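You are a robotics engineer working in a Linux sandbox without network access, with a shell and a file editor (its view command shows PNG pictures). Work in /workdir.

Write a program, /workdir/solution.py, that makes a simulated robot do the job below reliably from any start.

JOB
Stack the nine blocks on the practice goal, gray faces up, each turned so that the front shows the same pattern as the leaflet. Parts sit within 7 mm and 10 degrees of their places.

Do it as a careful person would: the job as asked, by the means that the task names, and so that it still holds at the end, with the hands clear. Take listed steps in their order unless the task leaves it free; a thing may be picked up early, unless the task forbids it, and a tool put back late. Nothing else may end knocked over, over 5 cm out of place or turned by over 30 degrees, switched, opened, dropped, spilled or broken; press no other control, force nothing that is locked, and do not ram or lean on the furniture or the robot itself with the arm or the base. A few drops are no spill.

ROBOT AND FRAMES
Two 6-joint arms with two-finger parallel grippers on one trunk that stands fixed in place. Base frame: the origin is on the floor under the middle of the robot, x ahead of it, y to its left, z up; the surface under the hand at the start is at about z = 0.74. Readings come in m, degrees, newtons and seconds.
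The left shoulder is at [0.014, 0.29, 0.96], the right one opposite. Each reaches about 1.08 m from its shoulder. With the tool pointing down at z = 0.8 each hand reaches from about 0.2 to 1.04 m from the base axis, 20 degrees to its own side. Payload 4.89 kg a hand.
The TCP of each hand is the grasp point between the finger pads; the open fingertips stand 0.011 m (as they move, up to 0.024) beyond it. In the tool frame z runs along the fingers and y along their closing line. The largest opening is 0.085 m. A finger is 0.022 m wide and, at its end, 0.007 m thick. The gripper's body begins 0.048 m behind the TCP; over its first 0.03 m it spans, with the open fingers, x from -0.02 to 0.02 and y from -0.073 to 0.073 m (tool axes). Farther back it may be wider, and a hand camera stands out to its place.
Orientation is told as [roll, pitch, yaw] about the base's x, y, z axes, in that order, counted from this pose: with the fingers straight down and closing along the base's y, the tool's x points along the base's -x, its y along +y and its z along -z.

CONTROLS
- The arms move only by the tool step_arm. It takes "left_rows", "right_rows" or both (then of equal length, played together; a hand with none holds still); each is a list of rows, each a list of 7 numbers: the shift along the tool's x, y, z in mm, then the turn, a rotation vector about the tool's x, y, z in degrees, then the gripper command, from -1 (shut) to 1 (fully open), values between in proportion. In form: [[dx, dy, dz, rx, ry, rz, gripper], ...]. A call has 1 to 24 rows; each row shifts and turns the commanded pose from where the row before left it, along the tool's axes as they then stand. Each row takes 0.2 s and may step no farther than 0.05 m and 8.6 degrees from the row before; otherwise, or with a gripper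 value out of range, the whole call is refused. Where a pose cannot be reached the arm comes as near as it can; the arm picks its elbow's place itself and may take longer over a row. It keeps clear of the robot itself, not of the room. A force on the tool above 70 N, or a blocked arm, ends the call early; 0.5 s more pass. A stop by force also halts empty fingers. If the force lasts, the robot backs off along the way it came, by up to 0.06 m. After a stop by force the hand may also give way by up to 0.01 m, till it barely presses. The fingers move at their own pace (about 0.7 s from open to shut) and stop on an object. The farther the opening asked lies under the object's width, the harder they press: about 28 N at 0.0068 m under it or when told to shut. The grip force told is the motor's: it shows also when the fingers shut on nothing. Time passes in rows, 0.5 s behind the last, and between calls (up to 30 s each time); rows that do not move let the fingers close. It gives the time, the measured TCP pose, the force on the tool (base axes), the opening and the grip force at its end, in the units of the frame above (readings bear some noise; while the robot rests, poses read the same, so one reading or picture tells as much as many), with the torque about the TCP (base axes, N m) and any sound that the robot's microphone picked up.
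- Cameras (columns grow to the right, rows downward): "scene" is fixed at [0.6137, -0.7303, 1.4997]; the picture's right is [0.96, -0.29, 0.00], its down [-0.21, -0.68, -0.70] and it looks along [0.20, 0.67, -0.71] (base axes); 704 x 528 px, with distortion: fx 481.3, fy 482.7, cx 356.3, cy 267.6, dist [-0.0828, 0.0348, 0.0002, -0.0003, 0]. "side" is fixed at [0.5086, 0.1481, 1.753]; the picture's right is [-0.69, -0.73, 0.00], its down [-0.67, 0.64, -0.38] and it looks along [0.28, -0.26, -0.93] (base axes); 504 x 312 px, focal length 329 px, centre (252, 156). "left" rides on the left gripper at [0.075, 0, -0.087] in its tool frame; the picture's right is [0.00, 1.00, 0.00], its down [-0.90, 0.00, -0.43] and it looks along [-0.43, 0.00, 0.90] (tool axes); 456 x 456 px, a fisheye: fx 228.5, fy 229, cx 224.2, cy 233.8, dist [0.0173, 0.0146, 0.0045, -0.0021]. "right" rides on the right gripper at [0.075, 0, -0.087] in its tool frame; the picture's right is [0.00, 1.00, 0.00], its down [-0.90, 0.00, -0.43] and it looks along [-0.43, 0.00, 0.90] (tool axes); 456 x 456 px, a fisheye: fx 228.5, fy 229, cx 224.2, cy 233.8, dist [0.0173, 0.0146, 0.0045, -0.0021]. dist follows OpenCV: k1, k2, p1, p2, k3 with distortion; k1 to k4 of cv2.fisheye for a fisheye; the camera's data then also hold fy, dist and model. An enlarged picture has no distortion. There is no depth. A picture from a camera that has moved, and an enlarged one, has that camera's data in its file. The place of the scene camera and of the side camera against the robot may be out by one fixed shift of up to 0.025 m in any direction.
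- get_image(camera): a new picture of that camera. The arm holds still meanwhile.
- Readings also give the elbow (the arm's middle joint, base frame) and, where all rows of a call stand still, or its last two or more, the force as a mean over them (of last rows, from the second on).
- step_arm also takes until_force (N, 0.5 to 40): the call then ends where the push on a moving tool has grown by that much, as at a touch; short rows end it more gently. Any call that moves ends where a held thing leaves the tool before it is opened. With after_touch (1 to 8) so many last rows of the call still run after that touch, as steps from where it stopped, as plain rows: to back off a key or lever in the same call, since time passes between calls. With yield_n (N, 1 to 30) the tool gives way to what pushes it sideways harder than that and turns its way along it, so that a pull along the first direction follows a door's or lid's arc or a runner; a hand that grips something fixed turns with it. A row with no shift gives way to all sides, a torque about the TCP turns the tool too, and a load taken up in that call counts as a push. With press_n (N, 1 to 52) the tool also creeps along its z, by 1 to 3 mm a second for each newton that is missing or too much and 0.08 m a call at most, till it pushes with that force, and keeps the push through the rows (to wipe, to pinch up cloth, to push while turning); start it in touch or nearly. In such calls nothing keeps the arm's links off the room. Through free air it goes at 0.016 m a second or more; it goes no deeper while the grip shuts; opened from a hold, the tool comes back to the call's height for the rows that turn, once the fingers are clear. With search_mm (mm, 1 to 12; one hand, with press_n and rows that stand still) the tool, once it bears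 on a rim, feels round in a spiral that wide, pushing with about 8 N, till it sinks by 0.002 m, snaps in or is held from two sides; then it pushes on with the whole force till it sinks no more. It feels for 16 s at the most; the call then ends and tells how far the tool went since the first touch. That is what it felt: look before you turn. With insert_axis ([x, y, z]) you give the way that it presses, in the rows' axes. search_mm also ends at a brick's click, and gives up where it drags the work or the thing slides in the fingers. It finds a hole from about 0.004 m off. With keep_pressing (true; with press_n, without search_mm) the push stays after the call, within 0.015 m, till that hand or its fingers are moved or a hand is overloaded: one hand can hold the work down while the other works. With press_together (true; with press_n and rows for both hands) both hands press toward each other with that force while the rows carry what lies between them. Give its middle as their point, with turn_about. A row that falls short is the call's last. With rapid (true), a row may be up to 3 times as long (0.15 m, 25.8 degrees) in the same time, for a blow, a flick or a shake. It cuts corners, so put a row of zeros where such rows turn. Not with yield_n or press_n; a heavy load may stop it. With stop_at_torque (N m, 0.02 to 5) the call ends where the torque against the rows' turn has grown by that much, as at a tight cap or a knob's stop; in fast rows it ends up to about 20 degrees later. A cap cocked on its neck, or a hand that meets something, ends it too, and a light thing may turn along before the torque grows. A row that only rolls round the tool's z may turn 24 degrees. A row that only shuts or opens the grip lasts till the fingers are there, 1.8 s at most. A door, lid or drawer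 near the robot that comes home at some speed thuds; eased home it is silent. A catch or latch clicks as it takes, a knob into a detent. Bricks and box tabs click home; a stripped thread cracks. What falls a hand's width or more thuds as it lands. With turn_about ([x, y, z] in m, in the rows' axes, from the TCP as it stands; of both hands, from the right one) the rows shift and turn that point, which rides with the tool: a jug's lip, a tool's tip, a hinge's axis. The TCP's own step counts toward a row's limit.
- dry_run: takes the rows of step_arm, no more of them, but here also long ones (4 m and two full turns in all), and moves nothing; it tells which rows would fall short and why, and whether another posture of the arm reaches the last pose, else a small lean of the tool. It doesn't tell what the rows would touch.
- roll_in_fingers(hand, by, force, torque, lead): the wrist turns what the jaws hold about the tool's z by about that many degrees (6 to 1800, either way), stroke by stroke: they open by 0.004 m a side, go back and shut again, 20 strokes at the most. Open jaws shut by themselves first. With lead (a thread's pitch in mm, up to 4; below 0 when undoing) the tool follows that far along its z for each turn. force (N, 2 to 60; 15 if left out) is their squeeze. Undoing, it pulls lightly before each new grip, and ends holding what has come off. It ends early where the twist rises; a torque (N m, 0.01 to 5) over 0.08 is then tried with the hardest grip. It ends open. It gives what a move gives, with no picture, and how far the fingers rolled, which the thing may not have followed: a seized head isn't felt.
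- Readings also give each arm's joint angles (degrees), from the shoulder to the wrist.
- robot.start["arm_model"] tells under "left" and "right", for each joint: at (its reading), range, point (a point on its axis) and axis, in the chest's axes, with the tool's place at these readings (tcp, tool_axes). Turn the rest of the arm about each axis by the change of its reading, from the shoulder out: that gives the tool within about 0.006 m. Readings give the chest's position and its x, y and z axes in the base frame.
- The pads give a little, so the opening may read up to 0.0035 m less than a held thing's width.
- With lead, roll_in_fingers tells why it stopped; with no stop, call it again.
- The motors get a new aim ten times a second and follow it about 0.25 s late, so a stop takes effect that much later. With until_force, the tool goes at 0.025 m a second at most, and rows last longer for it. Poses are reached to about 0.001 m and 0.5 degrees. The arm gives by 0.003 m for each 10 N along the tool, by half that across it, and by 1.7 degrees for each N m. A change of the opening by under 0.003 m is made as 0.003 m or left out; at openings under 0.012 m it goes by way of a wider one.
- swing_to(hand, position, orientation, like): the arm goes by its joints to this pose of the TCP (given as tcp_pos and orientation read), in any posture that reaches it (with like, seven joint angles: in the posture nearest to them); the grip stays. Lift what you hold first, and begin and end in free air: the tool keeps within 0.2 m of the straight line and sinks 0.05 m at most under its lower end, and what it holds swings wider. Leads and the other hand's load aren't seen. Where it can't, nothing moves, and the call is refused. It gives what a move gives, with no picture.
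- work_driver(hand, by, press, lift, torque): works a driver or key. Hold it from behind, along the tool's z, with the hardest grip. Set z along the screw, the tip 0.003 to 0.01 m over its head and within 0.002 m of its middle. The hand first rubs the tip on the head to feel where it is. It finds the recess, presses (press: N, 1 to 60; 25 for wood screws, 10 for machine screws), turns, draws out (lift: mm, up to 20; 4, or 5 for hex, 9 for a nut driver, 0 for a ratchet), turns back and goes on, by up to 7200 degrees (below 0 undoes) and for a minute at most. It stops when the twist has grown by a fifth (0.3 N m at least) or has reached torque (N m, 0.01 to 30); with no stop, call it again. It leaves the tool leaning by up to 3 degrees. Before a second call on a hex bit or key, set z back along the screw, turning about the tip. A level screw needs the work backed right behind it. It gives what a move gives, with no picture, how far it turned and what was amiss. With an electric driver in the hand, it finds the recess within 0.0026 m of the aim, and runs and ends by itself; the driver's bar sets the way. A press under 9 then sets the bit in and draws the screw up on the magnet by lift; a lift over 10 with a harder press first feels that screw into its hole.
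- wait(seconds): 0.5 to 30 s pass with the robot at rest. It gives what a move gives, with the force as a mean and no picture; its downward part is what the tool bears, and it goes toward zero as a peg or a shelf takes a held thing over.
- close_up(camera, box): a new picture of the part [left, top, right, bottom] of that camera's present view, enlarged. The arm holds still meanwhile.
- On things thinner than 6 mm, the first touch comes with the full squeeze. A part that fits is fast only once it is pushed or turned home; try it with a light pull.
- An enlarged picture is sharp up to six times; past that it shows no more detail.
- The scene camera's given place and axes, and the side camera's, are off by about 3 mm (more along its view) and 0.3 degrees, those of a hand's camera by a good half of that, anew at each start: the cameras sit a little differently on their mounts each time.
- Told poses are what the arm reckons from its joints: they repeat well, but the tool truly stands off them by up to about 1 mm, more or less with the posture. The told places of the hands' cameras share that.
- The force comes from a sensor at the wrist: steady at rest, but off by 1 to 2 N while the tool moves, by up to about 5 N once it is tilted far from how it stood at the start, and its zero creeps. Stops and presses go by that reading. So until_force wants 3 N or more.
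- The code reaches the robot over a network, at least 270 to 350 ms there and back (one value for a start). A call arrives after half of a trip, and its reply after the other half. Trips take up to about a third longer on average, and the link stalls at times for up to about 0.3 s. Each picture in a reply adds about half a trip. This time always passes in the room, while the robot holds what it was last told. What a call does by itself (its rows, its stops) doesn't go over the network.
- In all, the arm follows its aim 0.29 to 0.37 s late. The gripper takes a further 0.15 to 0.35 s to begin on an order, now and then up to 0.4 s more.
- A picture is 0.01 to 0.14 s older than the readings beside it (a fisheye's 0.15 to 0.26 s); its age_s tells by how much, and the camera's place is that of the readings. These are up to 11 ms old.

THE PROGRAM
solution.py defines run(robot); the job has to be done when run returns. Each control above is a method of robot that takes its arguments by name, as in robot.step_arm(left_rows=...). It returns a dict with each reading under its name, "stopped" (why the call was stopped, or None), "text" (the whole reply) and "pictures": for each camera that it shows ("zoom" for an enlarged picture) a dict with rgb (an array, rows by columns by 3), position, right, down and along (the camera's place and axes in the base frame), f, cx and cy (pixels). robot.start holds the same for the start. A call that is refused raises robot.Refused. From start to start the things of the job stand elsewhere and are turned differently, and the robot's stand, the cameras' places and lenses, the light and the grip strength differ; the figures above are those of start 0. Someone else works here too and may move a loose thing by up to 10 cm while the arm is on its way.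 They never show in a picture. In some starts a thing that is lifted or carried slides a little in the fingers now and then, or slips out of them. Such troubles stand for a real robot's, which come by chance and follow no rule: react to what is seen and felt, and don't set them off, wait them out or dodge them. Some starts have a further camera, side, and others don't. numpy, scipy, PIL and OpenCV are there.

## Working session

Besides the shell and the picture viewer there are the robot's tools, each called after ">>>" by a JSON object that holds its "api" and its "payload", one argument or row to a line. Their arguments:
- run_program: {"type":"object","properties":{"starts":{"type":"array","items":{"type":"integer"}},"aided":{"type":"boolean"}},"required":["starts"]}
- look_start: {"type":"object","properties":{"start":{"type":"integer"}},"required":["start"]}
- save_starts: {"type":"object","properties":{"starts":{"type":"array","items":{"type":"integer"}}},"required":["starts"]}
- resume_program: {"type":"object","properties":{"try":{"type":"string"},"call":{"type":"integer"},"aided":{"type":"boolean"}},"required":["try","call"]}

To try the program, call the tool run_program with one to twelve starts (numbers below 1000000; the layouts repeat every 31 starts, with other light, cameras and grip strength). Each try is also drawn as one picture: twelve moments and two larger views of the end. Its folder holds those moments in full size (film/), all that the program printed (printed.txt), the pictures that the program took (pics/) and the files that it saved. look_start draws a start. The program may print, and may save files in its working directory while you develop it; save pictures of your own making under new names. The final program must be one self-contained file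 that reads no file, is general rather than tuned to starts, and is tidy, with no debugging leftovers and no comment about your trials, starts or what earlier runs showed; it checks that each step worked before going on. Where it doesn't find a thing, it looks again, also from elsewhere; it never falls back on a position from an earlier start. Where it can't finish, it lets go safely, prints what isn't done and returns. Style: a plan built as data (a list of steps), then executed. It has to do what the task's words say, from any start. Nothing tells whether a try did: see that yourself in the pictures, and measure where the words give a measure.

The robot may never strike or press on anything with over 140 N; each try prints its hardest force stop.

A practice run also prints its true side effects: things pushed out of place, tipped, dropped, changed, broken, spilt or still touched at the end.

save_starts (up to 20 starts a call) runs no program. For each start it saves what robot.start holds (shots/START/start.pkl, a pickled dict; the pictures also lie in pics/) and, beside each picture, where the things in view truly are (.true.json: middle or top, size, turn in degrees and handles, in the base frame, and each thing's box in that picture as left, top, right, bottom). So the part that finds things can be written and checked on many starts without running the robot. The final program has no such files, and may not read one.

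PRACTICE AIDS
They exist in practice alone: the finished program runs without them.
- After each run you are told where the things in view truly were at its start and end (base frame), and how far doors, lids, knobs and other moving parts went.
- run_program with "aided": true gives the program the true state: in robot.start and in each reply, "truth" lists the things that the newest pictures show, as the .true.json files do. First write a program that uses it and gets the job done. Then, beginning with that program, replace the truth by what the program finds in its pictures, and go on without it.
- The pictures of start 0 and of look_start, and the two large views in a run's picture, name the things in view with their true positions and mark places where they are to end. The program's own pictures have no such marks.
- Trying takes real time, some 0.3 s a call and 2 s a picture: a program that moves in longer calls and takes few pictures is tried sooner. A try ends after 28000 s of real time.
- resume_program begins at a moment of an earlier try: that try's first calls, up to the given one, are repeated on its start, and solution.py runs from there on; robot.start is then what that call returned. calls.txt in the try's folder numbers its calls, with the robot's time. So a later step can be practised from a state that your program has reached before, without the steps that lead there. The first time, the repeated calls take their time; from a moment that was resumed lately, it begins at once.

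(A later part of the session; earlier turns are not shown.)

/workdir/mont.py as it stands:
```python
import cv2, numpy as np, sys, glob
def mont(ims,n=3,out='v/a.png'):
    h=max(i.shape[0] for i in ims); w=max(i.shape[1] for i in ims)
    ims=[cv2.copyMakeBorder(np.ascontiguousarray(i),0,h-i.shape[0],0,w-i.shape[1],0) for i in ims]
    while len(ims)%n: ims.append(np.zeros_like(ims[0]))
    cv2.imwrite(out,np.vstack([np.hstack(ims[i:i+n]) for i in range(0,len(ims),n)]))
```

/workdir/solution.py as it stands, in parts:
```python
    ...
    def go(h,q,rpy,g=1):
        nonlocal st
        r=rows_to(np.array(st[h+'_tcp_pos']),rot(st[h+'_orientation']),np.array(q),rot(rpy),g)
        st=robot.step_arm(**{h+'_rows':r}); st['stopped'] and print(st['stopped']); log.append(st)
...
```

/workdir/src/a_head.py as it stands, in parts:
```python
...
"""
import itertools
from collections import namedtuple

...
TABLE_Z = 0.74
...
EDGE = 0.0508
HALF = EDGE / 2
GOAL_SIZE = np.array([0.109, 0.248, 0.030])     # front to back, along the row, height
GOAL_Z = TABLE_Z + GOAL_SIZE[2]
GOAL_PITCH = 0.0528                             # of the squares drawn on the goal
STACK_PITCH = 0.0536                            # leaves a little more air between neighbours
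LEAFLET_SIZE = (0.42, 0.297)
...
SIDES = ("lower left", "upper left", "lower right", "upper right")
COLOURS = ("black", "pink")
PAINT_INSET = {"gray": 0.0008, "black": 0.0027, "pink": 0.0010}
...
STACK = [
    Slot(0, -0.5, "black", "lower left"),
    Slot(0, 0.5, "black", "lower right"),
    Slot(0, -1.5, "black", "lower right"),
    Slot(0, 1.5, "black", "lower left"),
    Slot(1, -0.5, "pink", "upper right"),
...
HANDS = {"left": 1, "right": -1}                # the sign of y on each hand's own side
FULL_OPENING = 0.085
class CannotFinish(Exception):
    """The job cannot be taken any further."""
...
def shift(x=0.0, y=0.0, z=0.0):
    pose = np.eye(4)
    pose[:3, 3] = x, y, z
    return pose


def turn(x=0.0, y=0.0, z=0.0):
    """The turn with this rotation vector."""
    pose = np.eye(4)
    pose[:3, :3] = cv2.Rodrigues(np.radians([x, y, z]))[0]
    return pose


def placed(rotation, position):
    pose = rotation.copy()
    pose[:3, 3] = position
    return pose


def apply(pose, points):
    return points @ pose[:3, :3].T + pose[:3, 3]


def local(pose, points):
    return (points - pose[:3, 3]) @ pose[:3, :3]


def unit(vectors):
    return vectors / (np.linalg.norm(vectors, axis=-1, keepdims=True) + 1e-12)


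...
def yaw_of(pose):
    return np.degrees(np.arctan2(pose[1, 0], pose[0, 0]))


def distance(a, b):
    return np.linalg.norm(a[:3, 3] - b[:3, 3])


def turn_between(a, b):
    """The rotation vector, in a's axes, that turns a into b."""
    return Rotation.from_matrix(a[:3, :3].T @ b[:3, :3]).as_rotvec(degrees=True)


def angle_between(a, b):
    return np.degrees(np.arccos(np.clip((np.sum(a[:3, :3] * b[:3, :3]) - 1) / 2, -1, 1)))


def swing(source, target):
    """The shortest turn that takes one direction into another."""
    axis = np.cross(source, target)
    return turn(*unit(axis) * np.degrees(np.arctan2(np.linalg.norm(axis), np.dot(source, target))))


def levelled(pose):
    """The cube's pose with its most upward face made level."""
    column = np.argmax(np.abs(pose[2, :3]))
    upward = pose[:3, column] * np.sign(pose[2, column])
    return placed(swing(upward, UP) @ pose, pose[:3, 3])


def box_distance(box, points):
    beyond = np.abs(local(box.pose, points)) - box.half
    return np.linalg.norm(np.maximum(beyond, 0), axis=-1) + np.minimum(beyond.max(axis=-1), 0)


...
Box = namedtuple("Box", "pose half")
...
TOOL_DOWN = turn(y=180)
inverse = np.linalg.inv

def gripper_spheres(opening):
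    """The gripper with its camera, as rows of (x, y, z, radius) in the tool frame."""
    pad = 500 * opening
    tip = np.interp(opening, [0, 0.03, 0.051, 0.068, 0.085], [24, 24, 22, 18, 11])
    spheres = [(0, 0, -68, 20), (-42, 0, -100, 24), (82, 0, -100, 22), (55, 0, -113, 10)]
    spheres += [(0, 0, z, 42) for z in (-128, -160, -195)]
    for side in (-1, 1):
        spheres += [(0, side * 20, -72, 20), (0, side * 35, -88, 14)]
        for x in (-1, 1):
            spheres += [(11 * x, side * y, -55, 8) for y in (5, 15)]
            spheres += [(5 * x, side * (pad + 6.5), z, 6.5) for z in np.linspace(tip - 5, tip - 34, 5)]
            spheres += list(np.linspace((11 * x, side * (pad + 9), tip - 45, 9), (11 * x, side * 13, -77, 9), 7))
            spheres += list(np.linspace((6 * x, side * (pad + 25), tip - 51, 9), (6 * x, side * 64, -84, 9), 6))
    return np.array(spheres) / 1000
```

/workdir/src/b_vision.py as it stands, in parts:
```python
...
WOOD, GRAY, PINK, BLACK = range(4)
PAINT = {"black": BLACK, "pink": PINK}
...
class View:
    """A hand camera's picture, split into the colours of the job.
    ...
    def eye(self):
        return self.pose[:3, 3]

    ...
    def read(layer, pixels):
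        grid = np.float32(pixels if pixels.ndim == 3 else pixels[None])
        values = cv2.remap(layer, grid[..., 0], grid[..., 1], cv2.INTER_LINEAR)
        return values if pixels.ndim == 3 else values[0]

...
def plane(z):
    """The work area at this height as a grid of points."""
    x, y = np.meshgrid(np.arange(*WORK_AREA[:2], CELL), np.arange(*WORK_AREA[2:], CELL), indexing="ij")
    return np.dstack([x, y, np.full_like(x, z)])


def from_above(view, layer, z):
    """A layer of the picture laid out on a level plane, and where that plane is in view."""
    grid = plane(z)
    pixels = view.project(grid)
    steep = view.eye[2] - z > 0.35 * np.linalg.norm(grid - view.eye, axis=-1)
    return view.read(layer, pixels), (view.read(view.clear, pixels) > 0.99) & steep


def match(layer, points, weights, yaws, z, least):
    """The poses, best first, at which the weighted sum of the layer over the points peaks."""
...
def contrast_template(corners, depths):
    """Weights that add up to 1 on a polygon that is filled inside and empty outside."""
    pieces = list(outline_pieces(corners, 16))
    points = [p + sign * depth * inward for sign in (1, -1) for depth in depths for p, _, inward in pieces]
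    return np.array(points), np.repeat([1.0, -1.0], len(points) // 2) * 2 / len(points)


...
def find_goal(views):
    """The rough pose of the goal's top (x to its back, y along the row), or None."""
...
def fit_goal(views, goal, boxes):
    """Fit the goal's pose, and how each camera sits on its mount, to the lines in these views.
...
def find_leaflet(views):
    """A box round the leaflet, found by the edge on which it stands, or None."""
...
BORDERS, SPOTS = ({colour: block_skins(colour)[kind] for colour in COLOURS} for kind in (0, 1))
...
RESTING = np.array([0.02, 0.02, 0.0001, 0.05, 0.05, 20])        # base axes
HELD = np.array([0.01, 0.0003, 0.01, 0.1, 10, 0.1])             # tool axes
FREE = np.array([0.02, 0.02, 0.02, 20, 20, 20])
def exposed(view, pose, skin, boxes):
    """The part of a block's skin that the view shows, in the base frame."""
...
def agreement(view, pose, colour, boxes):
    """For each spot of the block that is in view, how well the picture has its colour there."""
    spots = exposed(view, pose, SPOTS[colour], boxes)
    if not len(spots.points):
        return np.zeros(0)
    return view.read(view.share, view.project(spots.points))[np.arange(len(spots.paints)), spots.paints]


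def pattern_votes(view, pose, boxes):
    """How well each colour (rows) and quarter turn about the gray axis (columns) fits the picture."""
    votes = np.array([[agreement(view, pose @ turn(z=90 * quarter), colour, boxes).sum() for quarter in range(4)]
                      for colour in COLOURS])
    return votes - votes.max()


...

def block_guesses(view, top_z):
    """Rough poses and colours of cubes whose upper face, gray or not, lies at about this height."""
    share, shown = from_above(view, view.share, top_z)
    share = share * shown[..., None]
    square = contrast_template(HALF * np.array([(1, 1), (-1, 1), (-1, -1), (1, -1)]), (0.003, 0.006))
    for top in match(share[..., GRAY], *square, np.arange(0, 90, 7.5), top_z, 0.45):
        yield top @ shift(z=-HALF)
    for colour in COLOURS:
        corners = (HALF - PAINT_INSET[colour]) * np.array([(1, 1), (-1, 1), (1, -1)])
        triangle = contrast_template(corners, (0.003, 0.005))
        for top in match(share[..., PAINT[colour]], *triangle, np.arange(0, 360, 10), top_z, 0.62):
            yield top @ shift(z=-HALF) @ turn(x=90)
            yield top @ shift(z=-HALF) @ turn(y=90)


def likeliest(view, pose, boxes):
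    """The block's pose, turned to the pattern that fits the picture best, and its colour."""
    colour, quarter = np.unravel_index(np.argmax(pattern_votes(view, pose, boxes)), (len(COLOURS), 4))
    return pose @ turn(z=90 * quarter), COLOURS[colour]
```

```bash
cd /workdir; python3 - <<'EOF'
s=open('src/b_vision.py').read()
i=s.index("def block_guesses"); j=s.index("def likeliest")
s=s[:i]+'''def block_guesses(view, top_z, tumbled):
    """Rough poses of upright (or else tumbled) cubes whose upper face lies at about this height."""
    share, shown = from_above(view, view.share, top_z)
    share = share * shown[..., None]
    if not tumbled:
        square = contrast_template(HALF * np.array([(1, 1), (-1, 1), (-1, -1), (1, -1)]), (0.003, 0.006))
        return [top @ shift(z=-HALF) for top in match(share[..., GRAY], *square, np.arange(0, 90, 7.5), top_z, 0.45)]
    guesses = []
    for colour in COLOURS:
        corners = (HALF - PAINT_INSET[colour]) * np.array([(1, 1), (-1, 1), (1, -1)])
        triangle = contrast_template(corners, (0.003, 0.005))
        for top in match(share[..., PAINT[colour]], *triangle, np.arange(0, 360, 12), top_z, 0.62):
            guesses += [top @ shift(z=-HALF) @ tip for tip in (turn(x=90), turn(y=90))]
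    return guesses


'''+s[j:]
open('src/b_vision.py','w').write(s)
s=open('src/a_head.py').read()
s=s.replace("STACK_PITCH = 0.0536","STACK_PITCH = 0.0532")
open('src/a_head.py','w').write(s)
EOF
cat > src/c_world.py <<'EOF'

# ------------------------------------------------------------------ the model of the table

FLIP = turn(z=-90) @ turn(x=180)        # turned over like this, a block looks the same
GOOD_FIT, NO_FIT = 0.7, 0.35
PLACE_TOLERANCE = (0.004, 4.0)          # stricter than the job asks, to allow for the cameras


class Block:
    def __init__(self, pose, colour):
        self.pose = pose
        self.votes = np.zeros((len(COLOURS), 4))
        self.votes[COLOURS.index(colour), 0] = 0.1
        self.seen_from = np.inf         # the range of the picture that gave the pose
        self.last_view = None

    @property
    def colour(self):
        return COLOURS[np.argmax(self.votes[:, 0])]

    @property
    def certain(self):
        second, first = np.sort(self.votes, axis=None)[-2:]
        return first - second > 5

    @property
    def box(self):
        return Box(self.pose, np.full(3, HALF))

    @property
    def leaning(self):
        return angle_between(self.pose, levelled(self.pose)) > 3

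    def put(self, pose):
        self.pose, self.seen_from = (pose @ FLIP if pose[2, 2] < -0.7 else pose), np.inf

    def count_votes(self, votes):
        self.votes += votes
        self.votes = np.maximum(self.votes - self.votes.max(), -20)
        quarter = np.argmax(self.votes.max(axis=0))
        self.votes, self.pose = np.roll(self.votes, -quarter, axis=1), self.pose @ turn(z=90 * quarter)


class World:
    def __init__(self):
        self.goal = self.leaflet = None
        self.blocks = []                # all but one that is being carried
        self.bare_table = np.zeros(plane(TABLE_Z).shape[:2], bool)

    @property
    def plate(self):
        return Box(self.goal @ shift(z=-GOAL_SIZE[2] / 2), GOAL_SIZE / 2)

    def boxes(self, without=None):
        fixed = ([] if self.goal is None else [self.plate]) + ([self.leaflet] if self.leaflet else [])
        return fixed + [block.box for block in self.blocks if block is not without]

    def slot_pose(self, slot):
        return (self.goal @ shift(0, -slot.across * STACK_PITCH, (slot.level + 0.5) * EDGE)
                @ turn(z=180 - 90 * SIDES.index(slot.front)))

    def block_in(self, slot):
        """The block that fills this slot as the leaflet asks, or None."""
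        pose = self.slot_pose(slot)
        for block in self.blocks:
            if (block.colour == slot.colour and distance(block.pose, pose) < PLACE_TOLERANCE[0]
                    and angle_between(block.pose, pose) < PLACE_TOLERANCE[1]):
                return block
        return None

    def load_on(self, block):
        """The blocks that rest on this one."""
        return [other for other in self.blocks
                if other.pose[2, 3] > block.pose[2, 3] + HALF and box_distance(block.box, other.pose[:3, 3]) < 0.033]

    def in_the_way(self, block):
        """Whether the block is on the goal, or so near that it hinders building."""
        return np.all(np.abs(local(self.goal, block.pose[:3, 3])[:2]) < GOAL_SIZE[:2] / 2 + 0.022)

    def floor_under(self, point):
        """The height of the highest level surface below the middle of a block at this point."""
        tops = [TABLE_Z]
        for box in [self.plate] + [block.box for block in self.blocks if not block.leaning]:
            middle = box.pose[2, 3]
            if middle < point[2] - HALF and box_distance(box, np.r_[point[:2], middle]) < 0.012:
                tops.append(middle + box.half[2])
        return max(tops)

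    def free_spots(self, without=None):
        """Places on the table where a block can be put down and taken up again."""
        grid = plane(TABLE_Z + HALF)[::8, ::8]
        spots = grid[cv2.blur(np.float32(self.bare_table), (49, 49))[::8, ::8] > 0.95]
        for box in self.boxes(without):
            spots = spots[box_distance(box, spots) > 0.065]
        chosen = []
        for spot in sorted(spots, key=lambda p: np.linalg.norm(p - apply(self.goal, np.array([-0.1, 0, 0])))):
            if len(chosen) < 14 and all(np.linalg.norm(spot - other) > 0.07 for other in chosen):
                chosen.append(spot)
        return chosen

    def update(self, view, expected, carried=()):
        """Check the known blocks against a picture, and add those that are new in it."""
        wood, shown = from_above(view, view.share[..., WOOD].copy(), TABLE_Z)
        self.bare_table |= shown & (wood > 0.5)
        for block in sorted(self.blocks, key=lambda b: distance(b.pose, view.pose)):
            self._recheck(block, view, carried)
        self._discover(view, block_guesses(view, TABLE_Z + EDGE, False), carried)
        raised = [GOAL_Z + EDGE * level for level in range(1, 5)] + [TABLE_Z + 2 * EDGE]
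        for top_z, tumbled in [(TABLE_Z + EDGE, True), *itertools.product(raised, (False, True))]:
            if len(self.blocks) < expected:
                self._discover(view, block_guesses(view, top_z, tumbled), carried)

    def _recheck(self, block, view, carried):
        boxes = self.boxes(block) + list(carried)
        away = distance(block.pose, view.pose)
        if away > 0.5 or len(exposed(view, block.pose, BORDERS[block.colour], boxes).points) < 27:
            return
        pose, colour = (block.pose, block.colour) if block.certain else likeliest(view, block.pose, boxes)
        fitted, quality = fit_block(view, pose, colour, boxes, FREE if block.leaning else RESTING)
        if quality > GOOD_FIT:
            if away < 1.25 * block.seen_from or (away < 0.3 and distance(fitted, pose) > 0.003):
                block.pose, block.seen_from = fitted @ inverse(pose) @ block.pose, away
            block.count_votes(pattern_votes(view, block.pose, boxes))
            block.last_view = view
        elif quality < NO_FIT and away < 0.4 and len(agreement(view, pose, colour, boxes)) >= 11:
            self.blocks.remove(block)

    def _discover(self, view, guesses, carried):
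        fits = []
        for guess in filter(self._has_room, guesses):
            boxes = self.boxes() + list(carried)
            if abs(guess[2, 3] - HALF - self.floor_under(guess[:3, 3])) < 0.004:
                pose, _ = fit_block(view, *likeliest(view, guess, boxes), boxes, RESTING)
                pose, colour = likeliest(view, pose, boxes)
                fits.append((*fit_block(view, pose, colour, boxes, RESTING), colour))
        for pose, quality, colour in sorted(fits, key=lambda fit: -fit[1]):
            boxes = self.boxes() + list(carried)
            enough = len(exposed(view, pose, BORDERS[colour], boxes).points) >= 30
            if quality > GOOD_FIT and enough and self._has_room(pose) and distance(pose, view.pose) < 0.55:
                block = Block(pose, colour)
                block.seen_from, block.last_view = distance(pose, view.pose), view
                block.count_votes(pattern_votes(view, pose, boxes))
                self.blocks.append(block)

    def _has_room(self, pose):
        return all(box_distance(box, pose[:3, 3]) > HALF - 0.008 for box in self.boxes())

EOF
cat > src/d_arm.py <<'EOF'

# ------------------------------------------------------------------ the arms

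ROW_SHIFT, ROW_TURN, ROWS_PER_CALL = 0.04, 8.0, 24
CUBE_POINTS = HALF * np.array(list(itertools.product((-1, -1 / 3, 1 / 3, 1), repeat=3)))


class Arm:
    """One arm: where it reaches, what it would touch, and its moves."""

    def __init__(self, robot, hand):
        self.robot, self.hand, self.side = robot, hand, HANDS[hand]
        model = robot.start["arm_model"][hand]
        joints, axes = np.array(model["point"]), np.array(model["axis"])
        self.shoulder = joints[0] + robot.start["chest position"]
        upper, fore = (np.linalg.norm(np.cross(joints[b] - joints[a], axes[1])) for a, b in ((1, 3), (3, 4)))
        self.span = upper + fore - 0.008                # short of a straight elbow
        self.offset = (joints[6] - joints[0]) @ axes[1]
        self.wrist_length = abs((joints[6] - joints[5]) @ axes[5])
        self.tool_length = abs((np.array(model["tcp"]) - joints[5]) @ axes[6])
        self.roll_limit = model["range"][6][1] - 5
        self.mount = np.eye(4)                          # the camera's true pose in its told one
        self.reading = robot.start
        self.aim = self.tool

    @property
    def tool(self):
        pose = shift(*self.reading[self.hand + "_tcp_pos"])
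        pose[:3, :3] = Rotation.from_euler("xyz", self.reading[self.hand + "_orientation"], degrees=True).as_matrix()
        return pose @ TOOL_DOWN

    @property
    def opening(self):
        return self.reading[self.hand + "_width"]

    @property
    def rest(self):
        return shift(0.55, 0.47 * self.side, TABLE_Z + 0.26) @ TOOL_DOWN

    def _wrist(self, position, axis):
        """The outer and inner wrist joints, and the level axis about which the elbow bends."""
        outer = position - self.tool_length * axis
        x, y, _ = outer - self.shoulder
        heading = np.arctan2(y, x) - np.arcsin(np.clip(self.offset / np.hypot(x, y), -1, 1))
        hinge = np.array([-np.sin(heading), np.cos(heading), 0])
        return outer, outer - self.wrist_length * unit(np.cross(axis, hinge)), hinge

    def roll(self, tool):
        """The angle of the last joint."""
        outer, inner, _ = self._wrist(tool[:3, 3], tool[:3, 2])
        return np.degrees(np.arctan2(tool[:3, 1] @ (inner - outer), tool[:3, 0] @ (inner - outer)))

    def _tool_with(self, position, axis, roll):
        outer, inner, _ = self._wrist(position, axis)
        x = unit(inner - outer)
        pose = np.eye(4)
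        pose[:3] = np.column_stack([x, np.cross(axis, x), axis, position])
        return pose @ turn(z=-roll)

    def spare_reach(self, tool):
        _, inner, hinge = self._wrist(tool[:3, 3], tool[:3, 2])
        return self.span - np.linalg.norm(inner - self.offset * hinge - self.shoulder)

    def within_reach(self, tool):
        """The pose, drawn toward the shoulder as far as is needed to reach it."""
        while self.spare_reach(tool) < 0.002:
            tool = shift(*0.01 * unit((self.shoulder - tool[:3, 3])[:2])) @ tool
        return tool

    def clearance(self, tool, opening, boxes, grasp=None):
        """The least gap between the arm, with a block if a grasp is given, and the table or the boxes."""
        spheres = gripper_spheres(round(opening, 3))
        outer, inner, hinge = self._wrist(tool[:3, 3], tool[:3, 2])
        links = np.vstack([outer, inner, np.linspace(inner - self.offset * hinge, self.shoulder, 14)[:6]])
        points, radii = np.vstack([apply(tool, spheres[:, :3]), links]), np.r_[spheres[:, 3], [0.07] * len(links)]
        if grasp is not None:
            points = np.vstack([points, apply(tool @ inverse(grasp), CUBE_POINTS)])
            radii = np.r_[radii, np.zeros(len(CUBE_POINTS))]
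        return min(np.min(gap - radii) for gap in [points[:, 2] - TABLE_Z] + [box_distance(b, points) for b in boxes])

    def line(self, start, end, step=ROW_SHIFT):
        """Poses, one for each row, along a straight line on which the last joint stays in its range."""
        a, b = (np.r_[pose[:3, 3], pose[:3, 2], self.roll(pose)] for pose in (start, end))
        for count in itertools.count(int(max(distance(start, end) / step, angle_between(start, end) / ROW_TURN)) + 1):
            poses = [self._tool_with(v[:3], unit(v[3:6]), v[6]) for v in np.linspace(a, b, count + 1)]
            if max(map(angle_between, poses, poses[1:])) < ROW_TURN:
                return poses[1:]

    def path(self, corners):
        """Straight lines through these poses, with a pause at each."""
        poses = [self.aim]
        for corner in corners:
            if distance(poses[-1], corner) > 0.0002 or angle_between(poses[-1], corner) > 0.1:
                poses += self.line(poses[-1], corner) + [corner]
        return poses[1:]

    def follow(self, poses, opening, **options):
        """Move through the poses. Tells whether the tool got to the last one."""
        command = float(np.clip(2 * opening / FULL_OPENING - 1, -1, 1))
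        for first in range(0, len(poses), ROWS_PER_CALL):
            part = poses[first:first + ROWS_PER_CALL]
            rows = [[*map(float, 1000 * local(a, b[:3, 3])), *map(float, turn_between(a, b)), command]
                    for a, b in zip([self.aim] + part, part)]
            self.reading = self.robot.step_arm(**{self.hand + "_rows": np.round(rows, 4).tolist()}, **options)
            tool, aim = self.tool, part[-1]
            if self.reading["stopped"] or distance(tool, aim) > 0.004 or angle_between(tool, aim) > 2:
                self.aim = tool
                return False
            self.aim = aim @ shift(*0.25 * local(aim, tool[:3, 3])) @ turn(*0.25 * turn_between(aim, tool))
        return True

    def grip(self, opening):
        self.follow([self.aim], opening)


# ------------------------------------------------------------------ choosing moves

PICK_OPENING = 0.070
HOVER = 0.064                           # lifts a block, or the fingers, clear of its neighbours

# Tool poses in a block's frame: any two opposite faces, from any side in steps of 15 degrees.
GRASPS = np.array([closing @ turn(y=angle) @ shift(z=-0.005)
                   for closing in (turn(), turn(z=90), turn(z=180), turn(z=-90), turn(x=90), turn(x=-90))
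                   for angle in range(0, 360, 15)])
CUBE_TURNS = [placed(grasp, (0, 0, 0)) for grasp in GRASPS[::6]]

Move = namedtuple("Move", "block arm grasp target")


def access_cost(arm, tool, boxes, spare=0.004):
    """How awkward it is to lower the hand to this pose and leave again; infinite if it can't be done."""
    reach = min(arm.spare_reach(tool), arm.spare_reach(shift(z=HOVER) @ tool))
    roll = abs(arm.roll(tool))
    if reach < spare or roll > arm.roll_limit - 1000 * spare or tool[1, 3] * arm.side < -0.22:
        return np.inf
    gap = min(arm.clearance(shift(z=rise) @ tool, PICK_OPENING, boxes) for rise in (0, HOVER / 2, HOVER))
    if gap < spare / 2:
        return np.inf
    lean = np.degrees(np.arccos(np.clip(-tool[2, 2], -1, 1)))
    return (lean / 30) ** 2 + 0.5 * (roll / 180) ** 2 + max(0, 1 - gap / 0.008) * 3 + max(0, 1 - reach / 0.015)


def grasp_costs(arms, poses, boxes, most_lean):
    """The cost of each arm and grasp (columns) on a block at each of the poses (rows)."""
    costs, known = np.full((len(poses), len(arms), len(GRASPS)), np.inf), {}
    for row, pose in enumerate(poses):
        tools = pose @ GRASPS
        for index in np.flatnonzero(-tools[:, 2, 2] > np.cos(np.radians(most_lean))):
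            key = np.rint(tools[index] * 1000).astype(int).tobytes()
            if key not in known:
                known[key] = [access_cost(arm, tools[index], boxes) for arm in arms]
            costs[row, :, index] = known[key]
    return costs.reshape(len(poses), len(arms) * len(GRASPS))


def table_poses(world):
    """All the ways to lay a block on the table's free spots."""
    return [shift(*spot) @ turn(z=yaw) @ way for spot in world.free_spots() for yaw in (0, 45) for way in CUBE_TURNS]


def choose_move(world, arms, blocks, target=None):
    """The first move of the easiest way to get one of the blocks to the target, or None.

    A block is set down on the table in between where it has to change hands, be gripped anew or
    be rolled gray side up. Without a target, any free spot on the table will do.
    """
    if not blocks:
        return None
    picks = np.vstack([grasp_costs(arms, [block.pose], world.boxes(block), 50) for block in blocks])

    def best_move(targets, onward):
        ways = np.array([[distance(block.pose, pose) for pose in targets] for block in blocks])
        total = picks[:, None] + onward[None] + ways.reshape(len(blocks), -1, 1)
        if not np.isfinite(total).any():
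            return None
        block, place, grip = np.unravel_index(np.argmin(total), total.shape)
        return Move(blocks[block], arms[grip // len(GRASPS)], GRASPS[grip % len(GRASPS)], targets[place])

    boxes = world.boxes(blocks[0] if len(blocks) == 1 else None)
    if target is not None:
        onward = grasp_costs(arms, [target, target @ FLIP], boxes, 35)
        if move := best_move([target, target @ FLIP], onward):
            return move
    stops = table_poses(world)
    at_stops = grasp_costs(arms, stops, boxes, 50)
    if target is None or not stops:
        return best_move(stops, at_stops)
    for _ in range(3):
        onward = at_stops + (at_stops + onward.min(axis=0)).min(axis=1, keepdims=True)
        if move := best_move(stops, onward):
            return move
    return None

EOF
cat > src/e_job.py <<'EOF'

# ------------------------------------------------------------------ the job

SHUT = 0.0
TOUCH_FORCE = 5.0
MOVES_PER_STEP = 24

# Where a hand looks over its side of the table: x, y outward, height, forward lean, turn outward.
LOOKOUTS = [(0.74, 0.28, 0.24, 15, 0), (0.70, 0.08, 0.24, 15, 0), (0.88, 0.22, 0.24, 10, -60),
            (0.80, 0.42, 0.24, 15, 40), (0.62, 0.25, 0.18, 30, -20)]


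class Job:
    def __init__(self, robot):
        self.robot = robot
        self.arms = [Arm(robot, hand) for hand in HANDS]
        self.world = World()
        self.first_views = []
        self.carried = None             # the Move under way, while its block is in the hand

    # ---- looking and travelling

    def picture(self, arm):
        picture = self.robot.get_image(camera=arm.hand)["pictures"][arm.hand]
        view = View(picture, arm.hand, arm.tool, arm.opening)
        view.pose = view.told_pose @ arm.mount
        return view

    def look(self, arm):
        view = self.picture(arm)
        self.world.update(view, len(STACK))
        return view

    def travel(self, arm, end, opening, by_way_of=None):
        """Go to a pose by the lowest way that is clear. Tells whether the tool got there."""
        if end[1, 3] * arm.side < 0.25:
            for other in self.arms:
                if other is not arm and not self.park(other):
                    return False
        boxes, grasp = self.world.boxes(), self.carried.grasp if self.carried else None
        width = EDGE if self.carried else max(opening, arm.opening)
        needed = min(0.012, *(arm.clearance(pose, width, boxes, grasp) - 0.002 for pose in (arm.aim, end)))
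        last = end if by_way_of is None else by_way_of
        for height in np.arange(min(arm.aim[2, 3], last[2, 3]), TABLE_Z + 0.4, 0.02):
            raised = [shift(z=max(0, height - pose[2, 3])) @ pose for pose in (arm.aim, last)]
            raised.append(shift(z=max(0, end[2, 3] - raised[1][2, 3])) @ raised[1])
            poses = arm.path([arm.within_reach(pose) for pose in raised if distance(pose, end) > 0.001] + [end])
            if all(arm.spare_reach(pose) > -0.004 and arm.clearance(pose, width, boxes, grasp) > needed
                   for pose in poses):
                return arm.follow(poses, opening)
        return False

    def park(self, arm):
        return distance(arm.aim, arm.rest) < 0.01 or self.travel(arm, arm.rest, FULL_OPENING)

    def lookouts(self):
        """Take the hands to their lookouts in turn, and give each one that has arrived."""
        for (x, y, height, lean, outward), arm in itertools.product(LOOKOUTS, self.arms):
            pose = shift(x, y * arm.side, TABLE_Z + height) @ turn(z=outward * arm.side) @ turn(y=-lean) @ TOOL_DOWN
            if self.travel(arm, arm.within_reach(pose), FULL_OPENING):
                yield arm

    def all_known(self):
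        return sum(block.certain for block in self.world.blocks) >= len(STACK)

    def search(self):
        """Look from place after place until all the blocks and their patterns are known."""
        if not self.all_known():
            for arm in self.lookouts():
                self.look(arm)
                if self.all_known():
                    break

    # ---- moving one block

    def pick(self, move):
        """Take the block up. Gives up, leaving it where it is, unless it lies as the move expects."""
        block, arm, grasp, _ = move
        if not self.travel(arm, shift(z=HOVER) @ block.pose @ grasp, PICK_OPENING):
            self.look(arm)
            return False
        if not self.still_there(arm, block, 0.012, 12):
            return False
        tool = block.pose @ grasp
        above = shift(z=HOVER) @ tool
        if not np.isfinite(access_cost(arm, tool, self.world.boxes(block), spare=0)):
            return False
        descent = arm.path([shift(z=0.048) @ tool]) + arm.line(shift(z=0.048) @ tool, tool, 0.005)
        if arm.follow(descent, PICK_OPENING, until_force=TOUCH_FORCE) and self.still_there(arm, block, 0.005, 8):
            arm.grip(SHUT)
            if self.holds(arm):
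                self.world.blocks.remove(block)
                self.carried = move._replace(grasp=inverse(block.pose) @ arm.tool)
                arm.follow(arm.line(arm.aim, above, 0.02), SHUT)
                return True
            arm.grip(PICK_OPENING)
        arm.follow(arm.path([above]), PICK_OPENING)
        self.look(arm)
        return False

    def still_there(self, arm, block, most_shift, most_turn):
        pose, colour = block.pose, block.colour
        if self.look(arm) is not block.last_view and block in self.world.blocks:
            self.world.blocks.remove(block)
        return (block in self.world.blocks and block.colour == colour
                and distance(pose, block.pose) < most_shift and angle_between(pose, block.pose) < most_turn)

    @staticmethod
    def holds(arm):
        return abs(arm.opening - EDGE) < 0.005

    def measure_grasp(self):
        """See how the block now sits between the fingers, and check the things round it."""
        block, arm, grasp, _ = self.carried
        view = self.picture(arm)
        in_tool = inverse(grasp)
        column = np.argmax(np.abs(in_tool[1, :3]))
        squared = swing(in_tool[:3, column] * np.sign(in_tool[1, column]), (0, 1, 0)) @ in_tool
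        in_tool = placed(squared, in_tool[:3, 3] * (1, 0, 1))
        fits = []
        for x, z, angle in itertools.product((0, -0.008, 0.008), (0, 0.008, 0.016), (0, -15, 15)):
            guess = view.tool @ placed(turn(y=angle) @ in_tool, in_tool[:3, 3] + (x, 0, z))
            fits.append(fit_block(view, guess, block.colour, [], HELD, view.tool))
            if fits[-1][1] > 0.85:
                break
        pose, quality = max(fits, key=lambda fit: fit[1])
        if quality < 0.5:
            pose = view.tool @ in_tool
        self.carried = self.carried._replace(grasp=inverse(pose) @ view.tool)
        self.world.update(view, len(STACK) - 1, [Box(pose, np.full(3, HALF + 0.002))])

    def kept_apart(self, pose, gap):
        """The block's pose, shifted if need be to leave this gap to blocks at its level."""
        for other in self.world.blocks:
            offset = local(pose, other.pose[:3, 3])
            axis = np.argmax(np.abs(offset))
            lacking = gap - box_distance(other.box, apply(pose, CUBE_POINTS)).min()
            if lacking > 0 and abs(other.pose[2, 3] - pose[2, 3]) < HALF:
                pose = shift(*-np.sign(offset[axis]) * lacking * pose[:3, axis]) @ pose
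        return pose

    def set_down(self, target):
        """Carry the block to the target, lower it until it touches, and let go."""
        block, arm, grasp, _ = self.carried
        above = shift(z=HOVER) @ self.kept_apart(target, 0.006) @ grasp
        way = np.linspace(above[:3, 3], arm.aim[:3, 3], 40)
        way[:, 2] = GOAL_Z
        beside_goal = next((point for point in way if box_distance(self.world.plate, point) > 0.055), way[-1])
        low = placed(above, np.r_[beside_goal[:2], min(above[2, 3], arm.aim[2, 3])])
        if not self.holds(arm) or not self.travel(arm, above, SHUT, low):
            return False
        for rise, gap in ((0.012, 0.006), (0.005, 0.0012)):
            if not self.holds(arm):
                return False
            self.measure_grasp()
            tool = self.kept_apart(target, gap) @ self.carried.grasp
            if not np.isfinite(access_cost(arm, tool, self.world.boxes(), spare=-0.004)):
                return False
            corners = [placed(tool, np.r_[tool[:2, 3], arm.aim[2, 3]]), shift(z=rise) @ tool]
            if not arm.follow(arm.path(corners), SHUT, until_force=TOUCH_FORCE):
                return False
        arm.follow(arm.line(arm.aim, shift(z=-0.004) @ tool, 0.0015), SHUT, until_force=TOUCH_FORCE - 1)
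        if not self.holds(arm):
            return False
        block.put(placed(target, np.r_[(arm.tool @ inverse(self.carried.grasp))[:2, 3], target[2, 3]]))
        self.world.blocks.append(block)
        self.let_go(arm)
        return True

    def let_go(self, arm):
        self.carried = None
        for _ in range(3):
            arm.grip(PICK_OPENING)
            if arm.opening > PICK_OPENING - 0.005:
                break
        arm.follow(arm.line(arm.aim, shift(z=HOVER) @ arm.aim, 0.02), PICK_OPENING)

    def set_aside(self):
        """Put the carried block on the nearest spot of the table that suits the way it is held."""
        _, arm, grasp, _ = self.carried
        boxes = self.world.boxes()
        costs = [(access_cost(arm, pose @ grasp, boxes) + distance(pose, arm.aim), pose)
                 for pose in table_poses(self.world) if (pose @ grasp)[2, 2] < -0.7]
        cost, pose = min(costs, key=lambda entry: entry[0], default=(np.inf, None))
        return np.isfinite(cost) and self.set_down(pose)

    def transfer(self, move):
        """Make the move, and bring the model in line with whatever came of it."""
        if not self.pick(move):
            return
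        arm = move.arm
        for attempt in range(5):
            if self.set_down(move.target) if attempt < 2 else self.set_aside():
                self.still_there(arm, move.block, 0.01, 10)
                return
            if not self.holds(arm):
                print(f"A {move.block.colour} block slipped out of the {arm.hand} hand.")
                self.carried = None
                self.robot.wait(seconds=1.0)
                arm.follow(arm.path([arm.within_reach(shift(z=HOVER) @ arm.aim)]), PICK_OPENING)
                self.look(arm)
                return
            rise = np.clip((move.target @ move.grasp)[2, 3] + HOVER - arm.aim[2, 3], 0, HOVER)
            arm.follow(arm.path([shift(z=rise) @ arm.aim]), SHUT)
        raise CannotFinish("a block could not be set down")

    def next_move(self, slots):
        """The move that brings these slots nearer to being filled, or None once they are."""
        world = self.world
        settled = [block for block in map(world.block_in, STACK) if block]
        wanted = next((slot for slot in slots if not world.block_in(slot)), None)
        strays = [block for block in world.blocks if block not in settled and world.in_the_way(block)]
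        if strays:
            for block in strays:
                strays += [upper for upper in world.load_on(block) if upper not in strays]
            move = None
            if len(strays) == 1 and wanted and strays[0].certain and strays[0].colour == wanted.colour:
                move = choose_move(world, self.arms, strays, world.slot_pose(wanted))
            move = move or choose_move(world, self.arms, [block for block in strays if not world.load_on(block)])
        elif wanted:
            loose = [block for block in world.blocks if block not in settled and not world.load_on(block)]
            fitting = [block for block in loose if block.certain and block.colour == wanted.colour]
            move = choose_move(world, self.arms, fitting, world.slot_pose(wanted))
            crowding = [block for block in loose if any(0 < distance(block.pose, b.pose) < 0.1 for b in world.blocks)]
            move = move or choose_move(world, self.arms, crowding)
        else:
            return None
        if move is None:
            raise CannotFinish("the block that has to be moved next can't be found or reached")
        return move

    # ---- the steps of the plan

    def survey(self):
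        """Find the goal and the leaflet."""
        for arm in self.lookouts():
            self.first_views.append(self.picture(arm))
            if len(self.first_views) >= len(self.arms):
                self.world.goal, self.world.leaflet = find_goal(self.first_views), find_leaflet(self.first_views)
                if self.world.goal is not None and self.world.leaflet:
                    return
        if self.world.goal is None:
            raise CannotFinish("the practice goal was not found")

    def calibrate(self):
        """Look at the goal with each hand turned both ways, to fix its place and the cameras' mounts."""
        world, views = self.world, self.first_views
        for arm, (outward, yaw) in itertools.product(self.arms, ((0.05, -90), (0.10, 90))):
            pose = world.goal @ shift(-0.02, outward * arm.side, 0.12) @ turn(z=yaw * arm.side) @ TOOL_DOWN
            if self.travel(arm, arm.within_reach(pose), FULL_OPENING):
                views.append(self.picture(arm))
        world.goal, mounts, met = fit_goal(views, world.goal, [])
        for arm in self.arms:
            if sum(count > 40 for count, view in zip(met, views) if view.hand == arm.hand) < 2:
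                raise CannotFinish(f"the {arm.hand} camera does not show the goal's squares")
            arm.mount = mounts[arm.hand]
        for view in views:
            view.pose = view.told_pose @ mounts[view.hand]
            world.update(view, 0)

    def fill(self, slot):
        """Move blocks until this slot, and every one before it, is seen to be filled rightly."""
        for _ in range(MOVES_PER_STEP):
            self.search()
            move = self.next_move(STACK[:STACK.index(slot) + 1])
            if move is None:
                return
            self.transfer(move)
        raise CannotFinish("a block would not come to rest in its place")

    def inspect(self):
        """Compare the stack's front with the leaflet's pattern, and mend what differs."""
        world = self.world
        arm = max(self.arms, key=lambda a: a.side * world.goal[1, 3])
        for outward in (0.0, 0.03, -0.03, 0.015):
            pose = world.goal @ shift(-0.14, outward * arm.side, 0.16) @ turn(y=-42) @ TOOL_DOWN
            self.travel(arm, pose, FULL_OPENING)
            view = self.look(arm)
            if all(block and block.last_view is view for block in map(world.block_in, STACK)):
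                return
            self.fill(STACK[-1])
        raise CannotFinish("the stack's front could not be confirmed")

    def withdraw(self):
        """Put down whatever is held, and take both hands clear."""
        if self.carried and not self.set_aside():
            arm = self.carried.arm
            lowest = placed(arm.aim, np.r_[arm.aim[:2, 3], TABLE_Z + HALF])
            arm.follow(arm.line(arm.aim, lowest), SHUT, until_force=TOUCH_FORCE)
            self.let_go(arm)
        if not all([self.park(arm) for arm in self.arms]):
            raise CannotFinish("a hand did not get back to its resting place")


Step = namedtuple("Step", "title action arguments")
PLAN = [
    Step("find the goal and the leaflet", Job.survey, ()),
    Step("measure the goal and find the blocks", Job.calibrate, ()),
    *(Step(f"row {slot.level + 1}, place {slot.across:+.1f}: {slot.colour} triangle {slot.front}", Job.fill, (slot,))
      for slot in STACK),
    Step("check the front against the leaflet's pattern", Job.inspect, ()),
    Step("take the hands clear", Job.withdraw, ()),
]


def run(robot):
    job = Job(robot)
    for index, step in enumerate(PLAN):
        try:
            step.action(job, *step.arguments)
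        except (CannotFinish, robot.Refused) as reason:
            print(f"Stopped: {reason}.")
            for left_over in PLAN[index:-1]:
                print(f"Not done: {left_over.title}")
            try:
                job.withdraw()
            except (CannotFinish, robot.Refused) as reason:
                print(f"Not done: {PLAN[-1].title} ({reason})")
            return
        print(f"Done: {step.title}")
EOF
python3 - <<'EOF'
s=open('/workdir/src/a_head.py').read()
s=s.replace("import itertools\n","import functools\nimport itertools\n").replace("def gripper_spheres","@functools.cache\ndef gripper_spheres")
open('/workdir/src/a_head.py','w').write(s)
EOF
cat > src/z_debug.py <<'EOF'


# ==== development harness ====
import pickle, time, traceback
np.set_printoptions(precision=1, suppress=True, linewidth=220)
_LOG=[]; _TXT=[]; _T=[0.0]
def dbg(*a): _TXT.append(f"[{len(_LOG)-1} {_T[0]:.0f}s] "+" ".join(map(str,a)))
def fmt(p): return f"({p[0,3]*1000:.1f},{p[1,3]*1000:.1f},{p[2,3]*1000:.1f} yaw {yaw_of(p):.1f} tilt {np.degrees(np.arccos(np.clip(abs(p[2,2]),0,1))):.1f})"
class _Rec:
    def __init__(s,r): s._r=r; s.start=r.start; s.Refused=r.Refused; _LOG.append(('start',{},r.start))
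    def __getattr__(s,n):
        f=getattr(s._r,n)
        def g(**k):
            r=f(**k); _LOG.append((n,k,r)); _T[0]=r.get('time_s',_T[0])
            if n=='step_arm':
                h='left' if 'left_rows' in k else 'right'
                extra=[(a,b) for a,b in r.items() if a not in s.start and 'allow' not in a and 'mean' not in a and a!='truth' and not a.startswith('stopped')]
                if r['stopped'] or extra: dbg('   ',(r['stopped'] or '')[:70],r[h+'_tcp_pos'],r[h+'_width'],r[h+'_wrist_force'],extra or '')
            return r
        return g
def _wrap(cls,name,after):
    f=getattr(cls,name)
    def g(self,*a,**k):
        return after(self,lambda:f(self,*a,**k),*a)
    setattr(cls,name,g)
def _transfer(self,call,m):
    dbg('MOVE',m.block.colour,fmt(m.block.pose),m.arm.hand,'tool',fmt(m.block.pose@m.grasp@TOOL_DOWN)[-22:],'->',fmt(m.target),fmt(m.target@m.grasp@TOOL_DOWN)[-22:]); _STAT['moves']+=1
    r=call()
    if m.block in self.world.blocks: dbg('  result',(m.block.pose-m.target)[:3,3]*1000,round(angle_between(m.block.pose,m.target),1))
    return r
def _grasp(self,call):
    g=inverse(self.carried.grasp); n=len(_Q); r=call(); h=inverse(self.carried.grasp)
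    q=[x for x,fr in _Q[n:] if fr is HELD]
    if distance(g,h)>0.002 or angle_between(g,h)>2.5: _STAT['slides']+=1
    dbg('  grasp',h[:3,3]*1000,'change',(h-g)[:3,3]*1000,round(angle_between(g,h),1),'q',round(float(max(q)),2),len(q)); return r
def _update(self,call,view,*a):
    old=list(self.blocks); r=call()
    for b in old:
        if b not in self.blocks: dbg('  - gone',b.colour,fmt(b.pose)); _STAT['gone']+=1
    for b in self.blocks:
        if b not in old: dbg('  + new',b.colour,fmt(b.pose),b.certain)
    return r
def _travel(self,call,arm,end,*a):
    r=call()
    if not r: dbg('  travel failed',arm.hand,fmt(arm.aim),fmt(end)); _STAT['travelfail']+=1
    return r
def _say(name):
    def f(self,call,*a):
        r=call()
        if not r: dbg('  ',name,'failed'); _STAT[name+' fail']+=1
        return r
    return f
def _init(self,call,*a): _JOB.append(self); return call()
import collections
_STAT=collections.Counter(); _JOB=[]; _Q=[]
_fit=fit_block
def fit_block(view,pose,colour,boxes,freedom,*a,**k):
    r=_fit(view,pose,colour,boxes,freedom,*a,**k); _Q.append((r[1],freedom)); return r
_wrap(Job,'transfer',_transfer); _wrap(Job,'measure_grasp',_grasp); _wrap(World,'update',_update); _wrap(Job,'travel',_travel); _wrap(Job,'__init__',_init)
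for _n in ('pick','set_down','still_there'): _wrap(Job,_n,_say(_n))
_run=run; _print=print
def print(*a):
    dbg(*a)
    if not str(a[0]).startswith('Done'): _print(*a)
def run(robot):
    t0=time.process_time()
    try: _run(_Rec(robot))
    except Exception: _print(traceback.format_exc())
    finally:
        j=_JOB[-1]; w=j.world
        if w.goal is not None:
            dbg('goal',fmt(w.goal),[np.r_[a.mount[:3,3]*1000] for a in j.arms],w.leaflet and fmt(w.leaflet.pose))
            for b in w.blocks: dbg('final',b.colour,fmt(b.pose))
            _print('goal',fmt(w.goal),dict(_STAT),'cpu',round(time.process_time()-t0))
        if not getattr(robot,'replay',False):
            pickle.dump(_LOG,open('log.pkl','wb')); open('dbg.txt','w').write("\n".join(_TXT)+"\n")
EOF
cat > build.sh <<'EOF'
cd /workdir; cat src/[a-e]_*.py > sol.py
if [ "$1" = final ]; then cp sol.py solution.py; else cat sol.py src/z_debug.py $1 > solution.py; fi
python3 -c "import solution"
EOF
sh build.sh; wc -l sol.py; df -h /workdir | tail -1
```

```text
1155 sol.py
/dev/vda        252G  1.7G   80G   3% /
```

>>> {"api": "run_program", "payload": {
  "starts": [0],
  "aided": true
}}

```text
start 0: the program ran to its end; ended at 534 s after 240 calls; force stops 0; side effects: none; picture: runs/007_start0/film.png
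truly, at the start (base frame, m): black practice block middle [0.891, 0.296, 0.765], turned -103.0 degrees; black practice block middle [0.694, -0.209, 0.765], turned 36.0 degrees; black practice block middle [0.754, -0.425, 0.765], turned -49.0 degrees; black practice block middle [0.864, 0.094, 0.765], turned 170.0 degrees; pink practice block middle [0.87, 0.175, 0.765], turned 152.0 degrees; pink practice block middle [0.703, 0.124, 0.765], turned 28.0 degrees; pink practice block middle [0.972, -0.337, 0.765], turned -14.0 degrees; pink practice block middle [0.709, 0.215, 0.765], turned -132.0 degrees; black practice block middle [0.884, -0.354, 0.765], turned -13.0 degrees
truly, at the end (base frame, m): black practice block middle [0.814, -0.1, 0.948], turned 90.0 degrees; black practice block middle [0.816, -0.074, 0.795], turned -180.0 degrees; black practice block middle [0.815, -0.128, 0.795], turned 0.0 degrees; black practice block middle [0.815, -0.019, 0.795], turned 0.0 degrees; pink practice block middle [0.815, -0.073, 0.897], turned 0.0 degrees; pink practice block middle [0.814, -0.073, 0.846], turned -90.0 degrees; pink practice block middle [0.815, -0.127, 0.846], turned 90.0 degrees; pink practice block middle [0.815, -0.127, 0.897], turned 180.0 degrees; black practice block middle [0.816, -0.18, 0.795], turned -180.0 degrees
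A pink block slipped out of the right hand.
Stopped: the stack's front could not be confirmed.
Not done: check the front against the leaflet's pattern
goal (815.0,-100.2,770.0 yaw 0.0 tilt 0.0) {'moves': 14, 'slides': 10, 'travelfail': 1, 'set_down fail': 1} cpu 47
```

```bash
cd /workdir; cut -c1-210 runs/007_start0/dbg.txt | sed 's/: the force on the tool changed by as[a-z ]*/ touch/'
```

```text
cut: runs/007_start0/dbg.txt: No such file or directory
```

View /workdir/runs/007_start0/film.png

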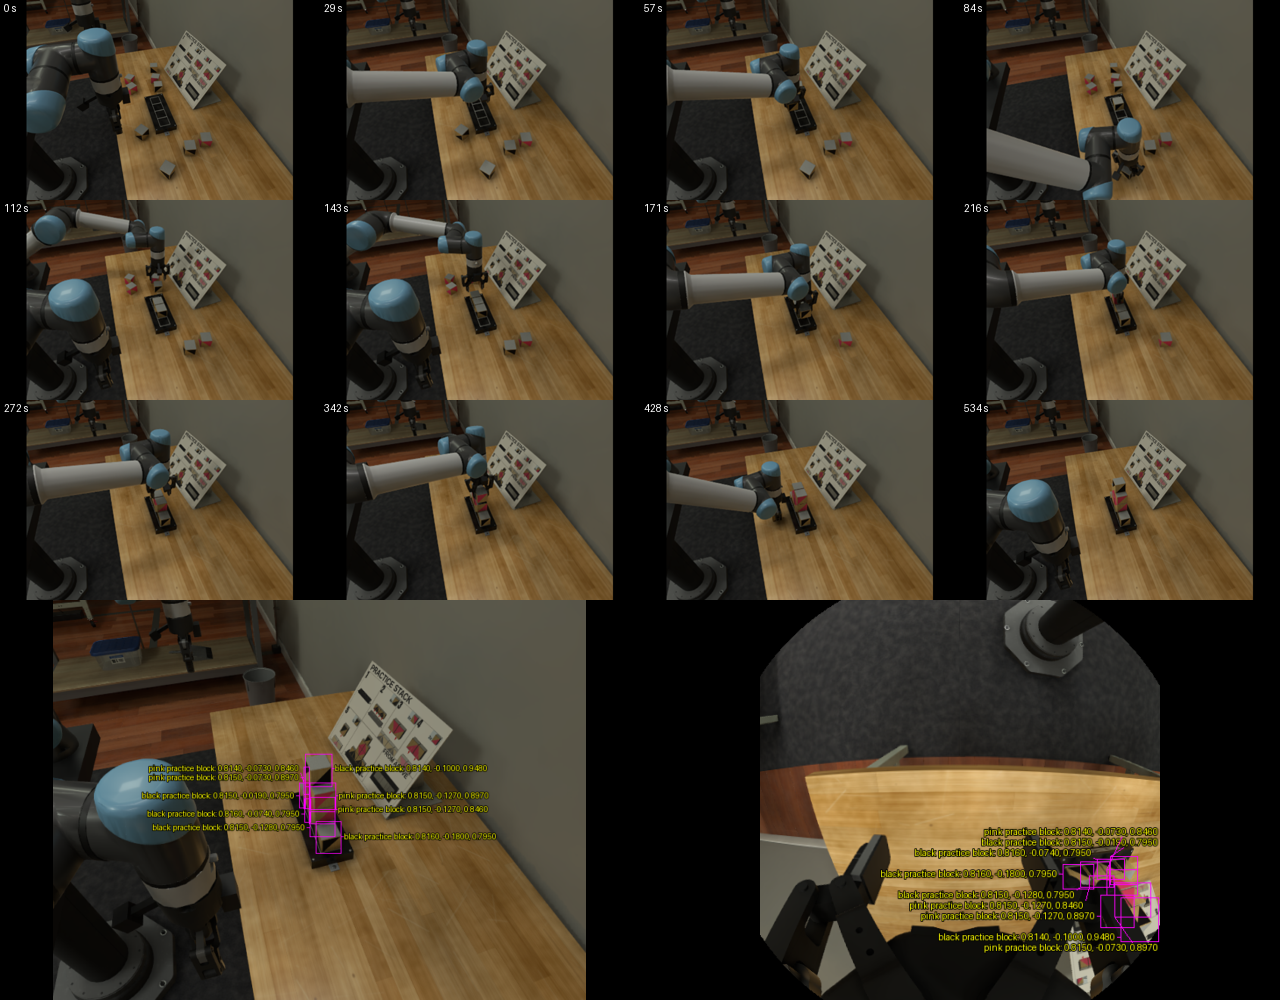

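```bash
cd /workdir; ls -la runs/007_start0 | head; ls runs/007_start0/pics | wc -l; ls runs/007_start0/pics | tail -8; cat runs/007_start0/printed.txt; tail -3 runs/007_start0/calls.txt; f=$(ls runs/007_start0/pics/*.json | tail -1); cat $f;  python3 -c "
from mont import *
fs=sorted(f for f in glob.glob('runs/007_start0/pics/*.png') if '/000_' not in f)
ims=[cv2.putText(cv2.resize(cv2.imread(f),(228,228),interpolation=cv2.INTER_AREA)[::-1,::-1].copy(),f.split('/')[-1][:5],(0,220),0,0.5,(255,255,255)) for f in fs]
mont(ims[-48:],8,'v/a.png')
"
```

```text
total 1268
drwxr-xr-x  4 agent agent    4096 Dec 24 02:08 .
drwxr-xr-x 16 agent agent    4096 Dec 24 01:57 ..
-rw-r--r--  1 agent agent    4960 Jan  1  1970 calls.txt
drwxr-xr-x  2 agent agent    4096 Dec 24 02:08 film
-rw-r--r--  1 agent agent 1206526 Jan  1  1970 film.png
drwxr-xr-x  2 agent agent    4096 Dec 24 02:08 pics
-rw-r--r--  1 agent agent     266 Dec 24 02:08 printed.txt
-rw-r--r--  1 agent agent   58567 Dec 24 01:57 solution.py
164
270_right.json
270_right.png
274_right.json
274_right.png
276_right.json
276_right.png
281_right.json
281_right.png
A pink block slipped out of the right hand.
Stopped: the stack's front could not be confirmed.
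Not done: check the front against the leaflet's pattern
goal (815.0,-100.2,770.0 yaw 0.0 tilt 0.0) {'moves': 14, 'slides': 10, 'travelfail': 1, 'set_down fail': 1} cpu 47
238 529.3 s step_arm
239 529.6 s get_image
240 533.8 s step_arm
{"position": [0.7411, -0.1004, 1.1051], "right": [-0.0008, 1.0, -0.0003], "down": [0.9098, 0.0008, 0.4151], "along": [0.4151, 0.0001, -0.9098], "f": 228.5, "cx": 224.2, "cy": 233.8, "fy": 229.0, "dist": [0.0173, 0.0146, 0.0045, -0.0021], "model": "fisheye", "age_s": 0.162}
```

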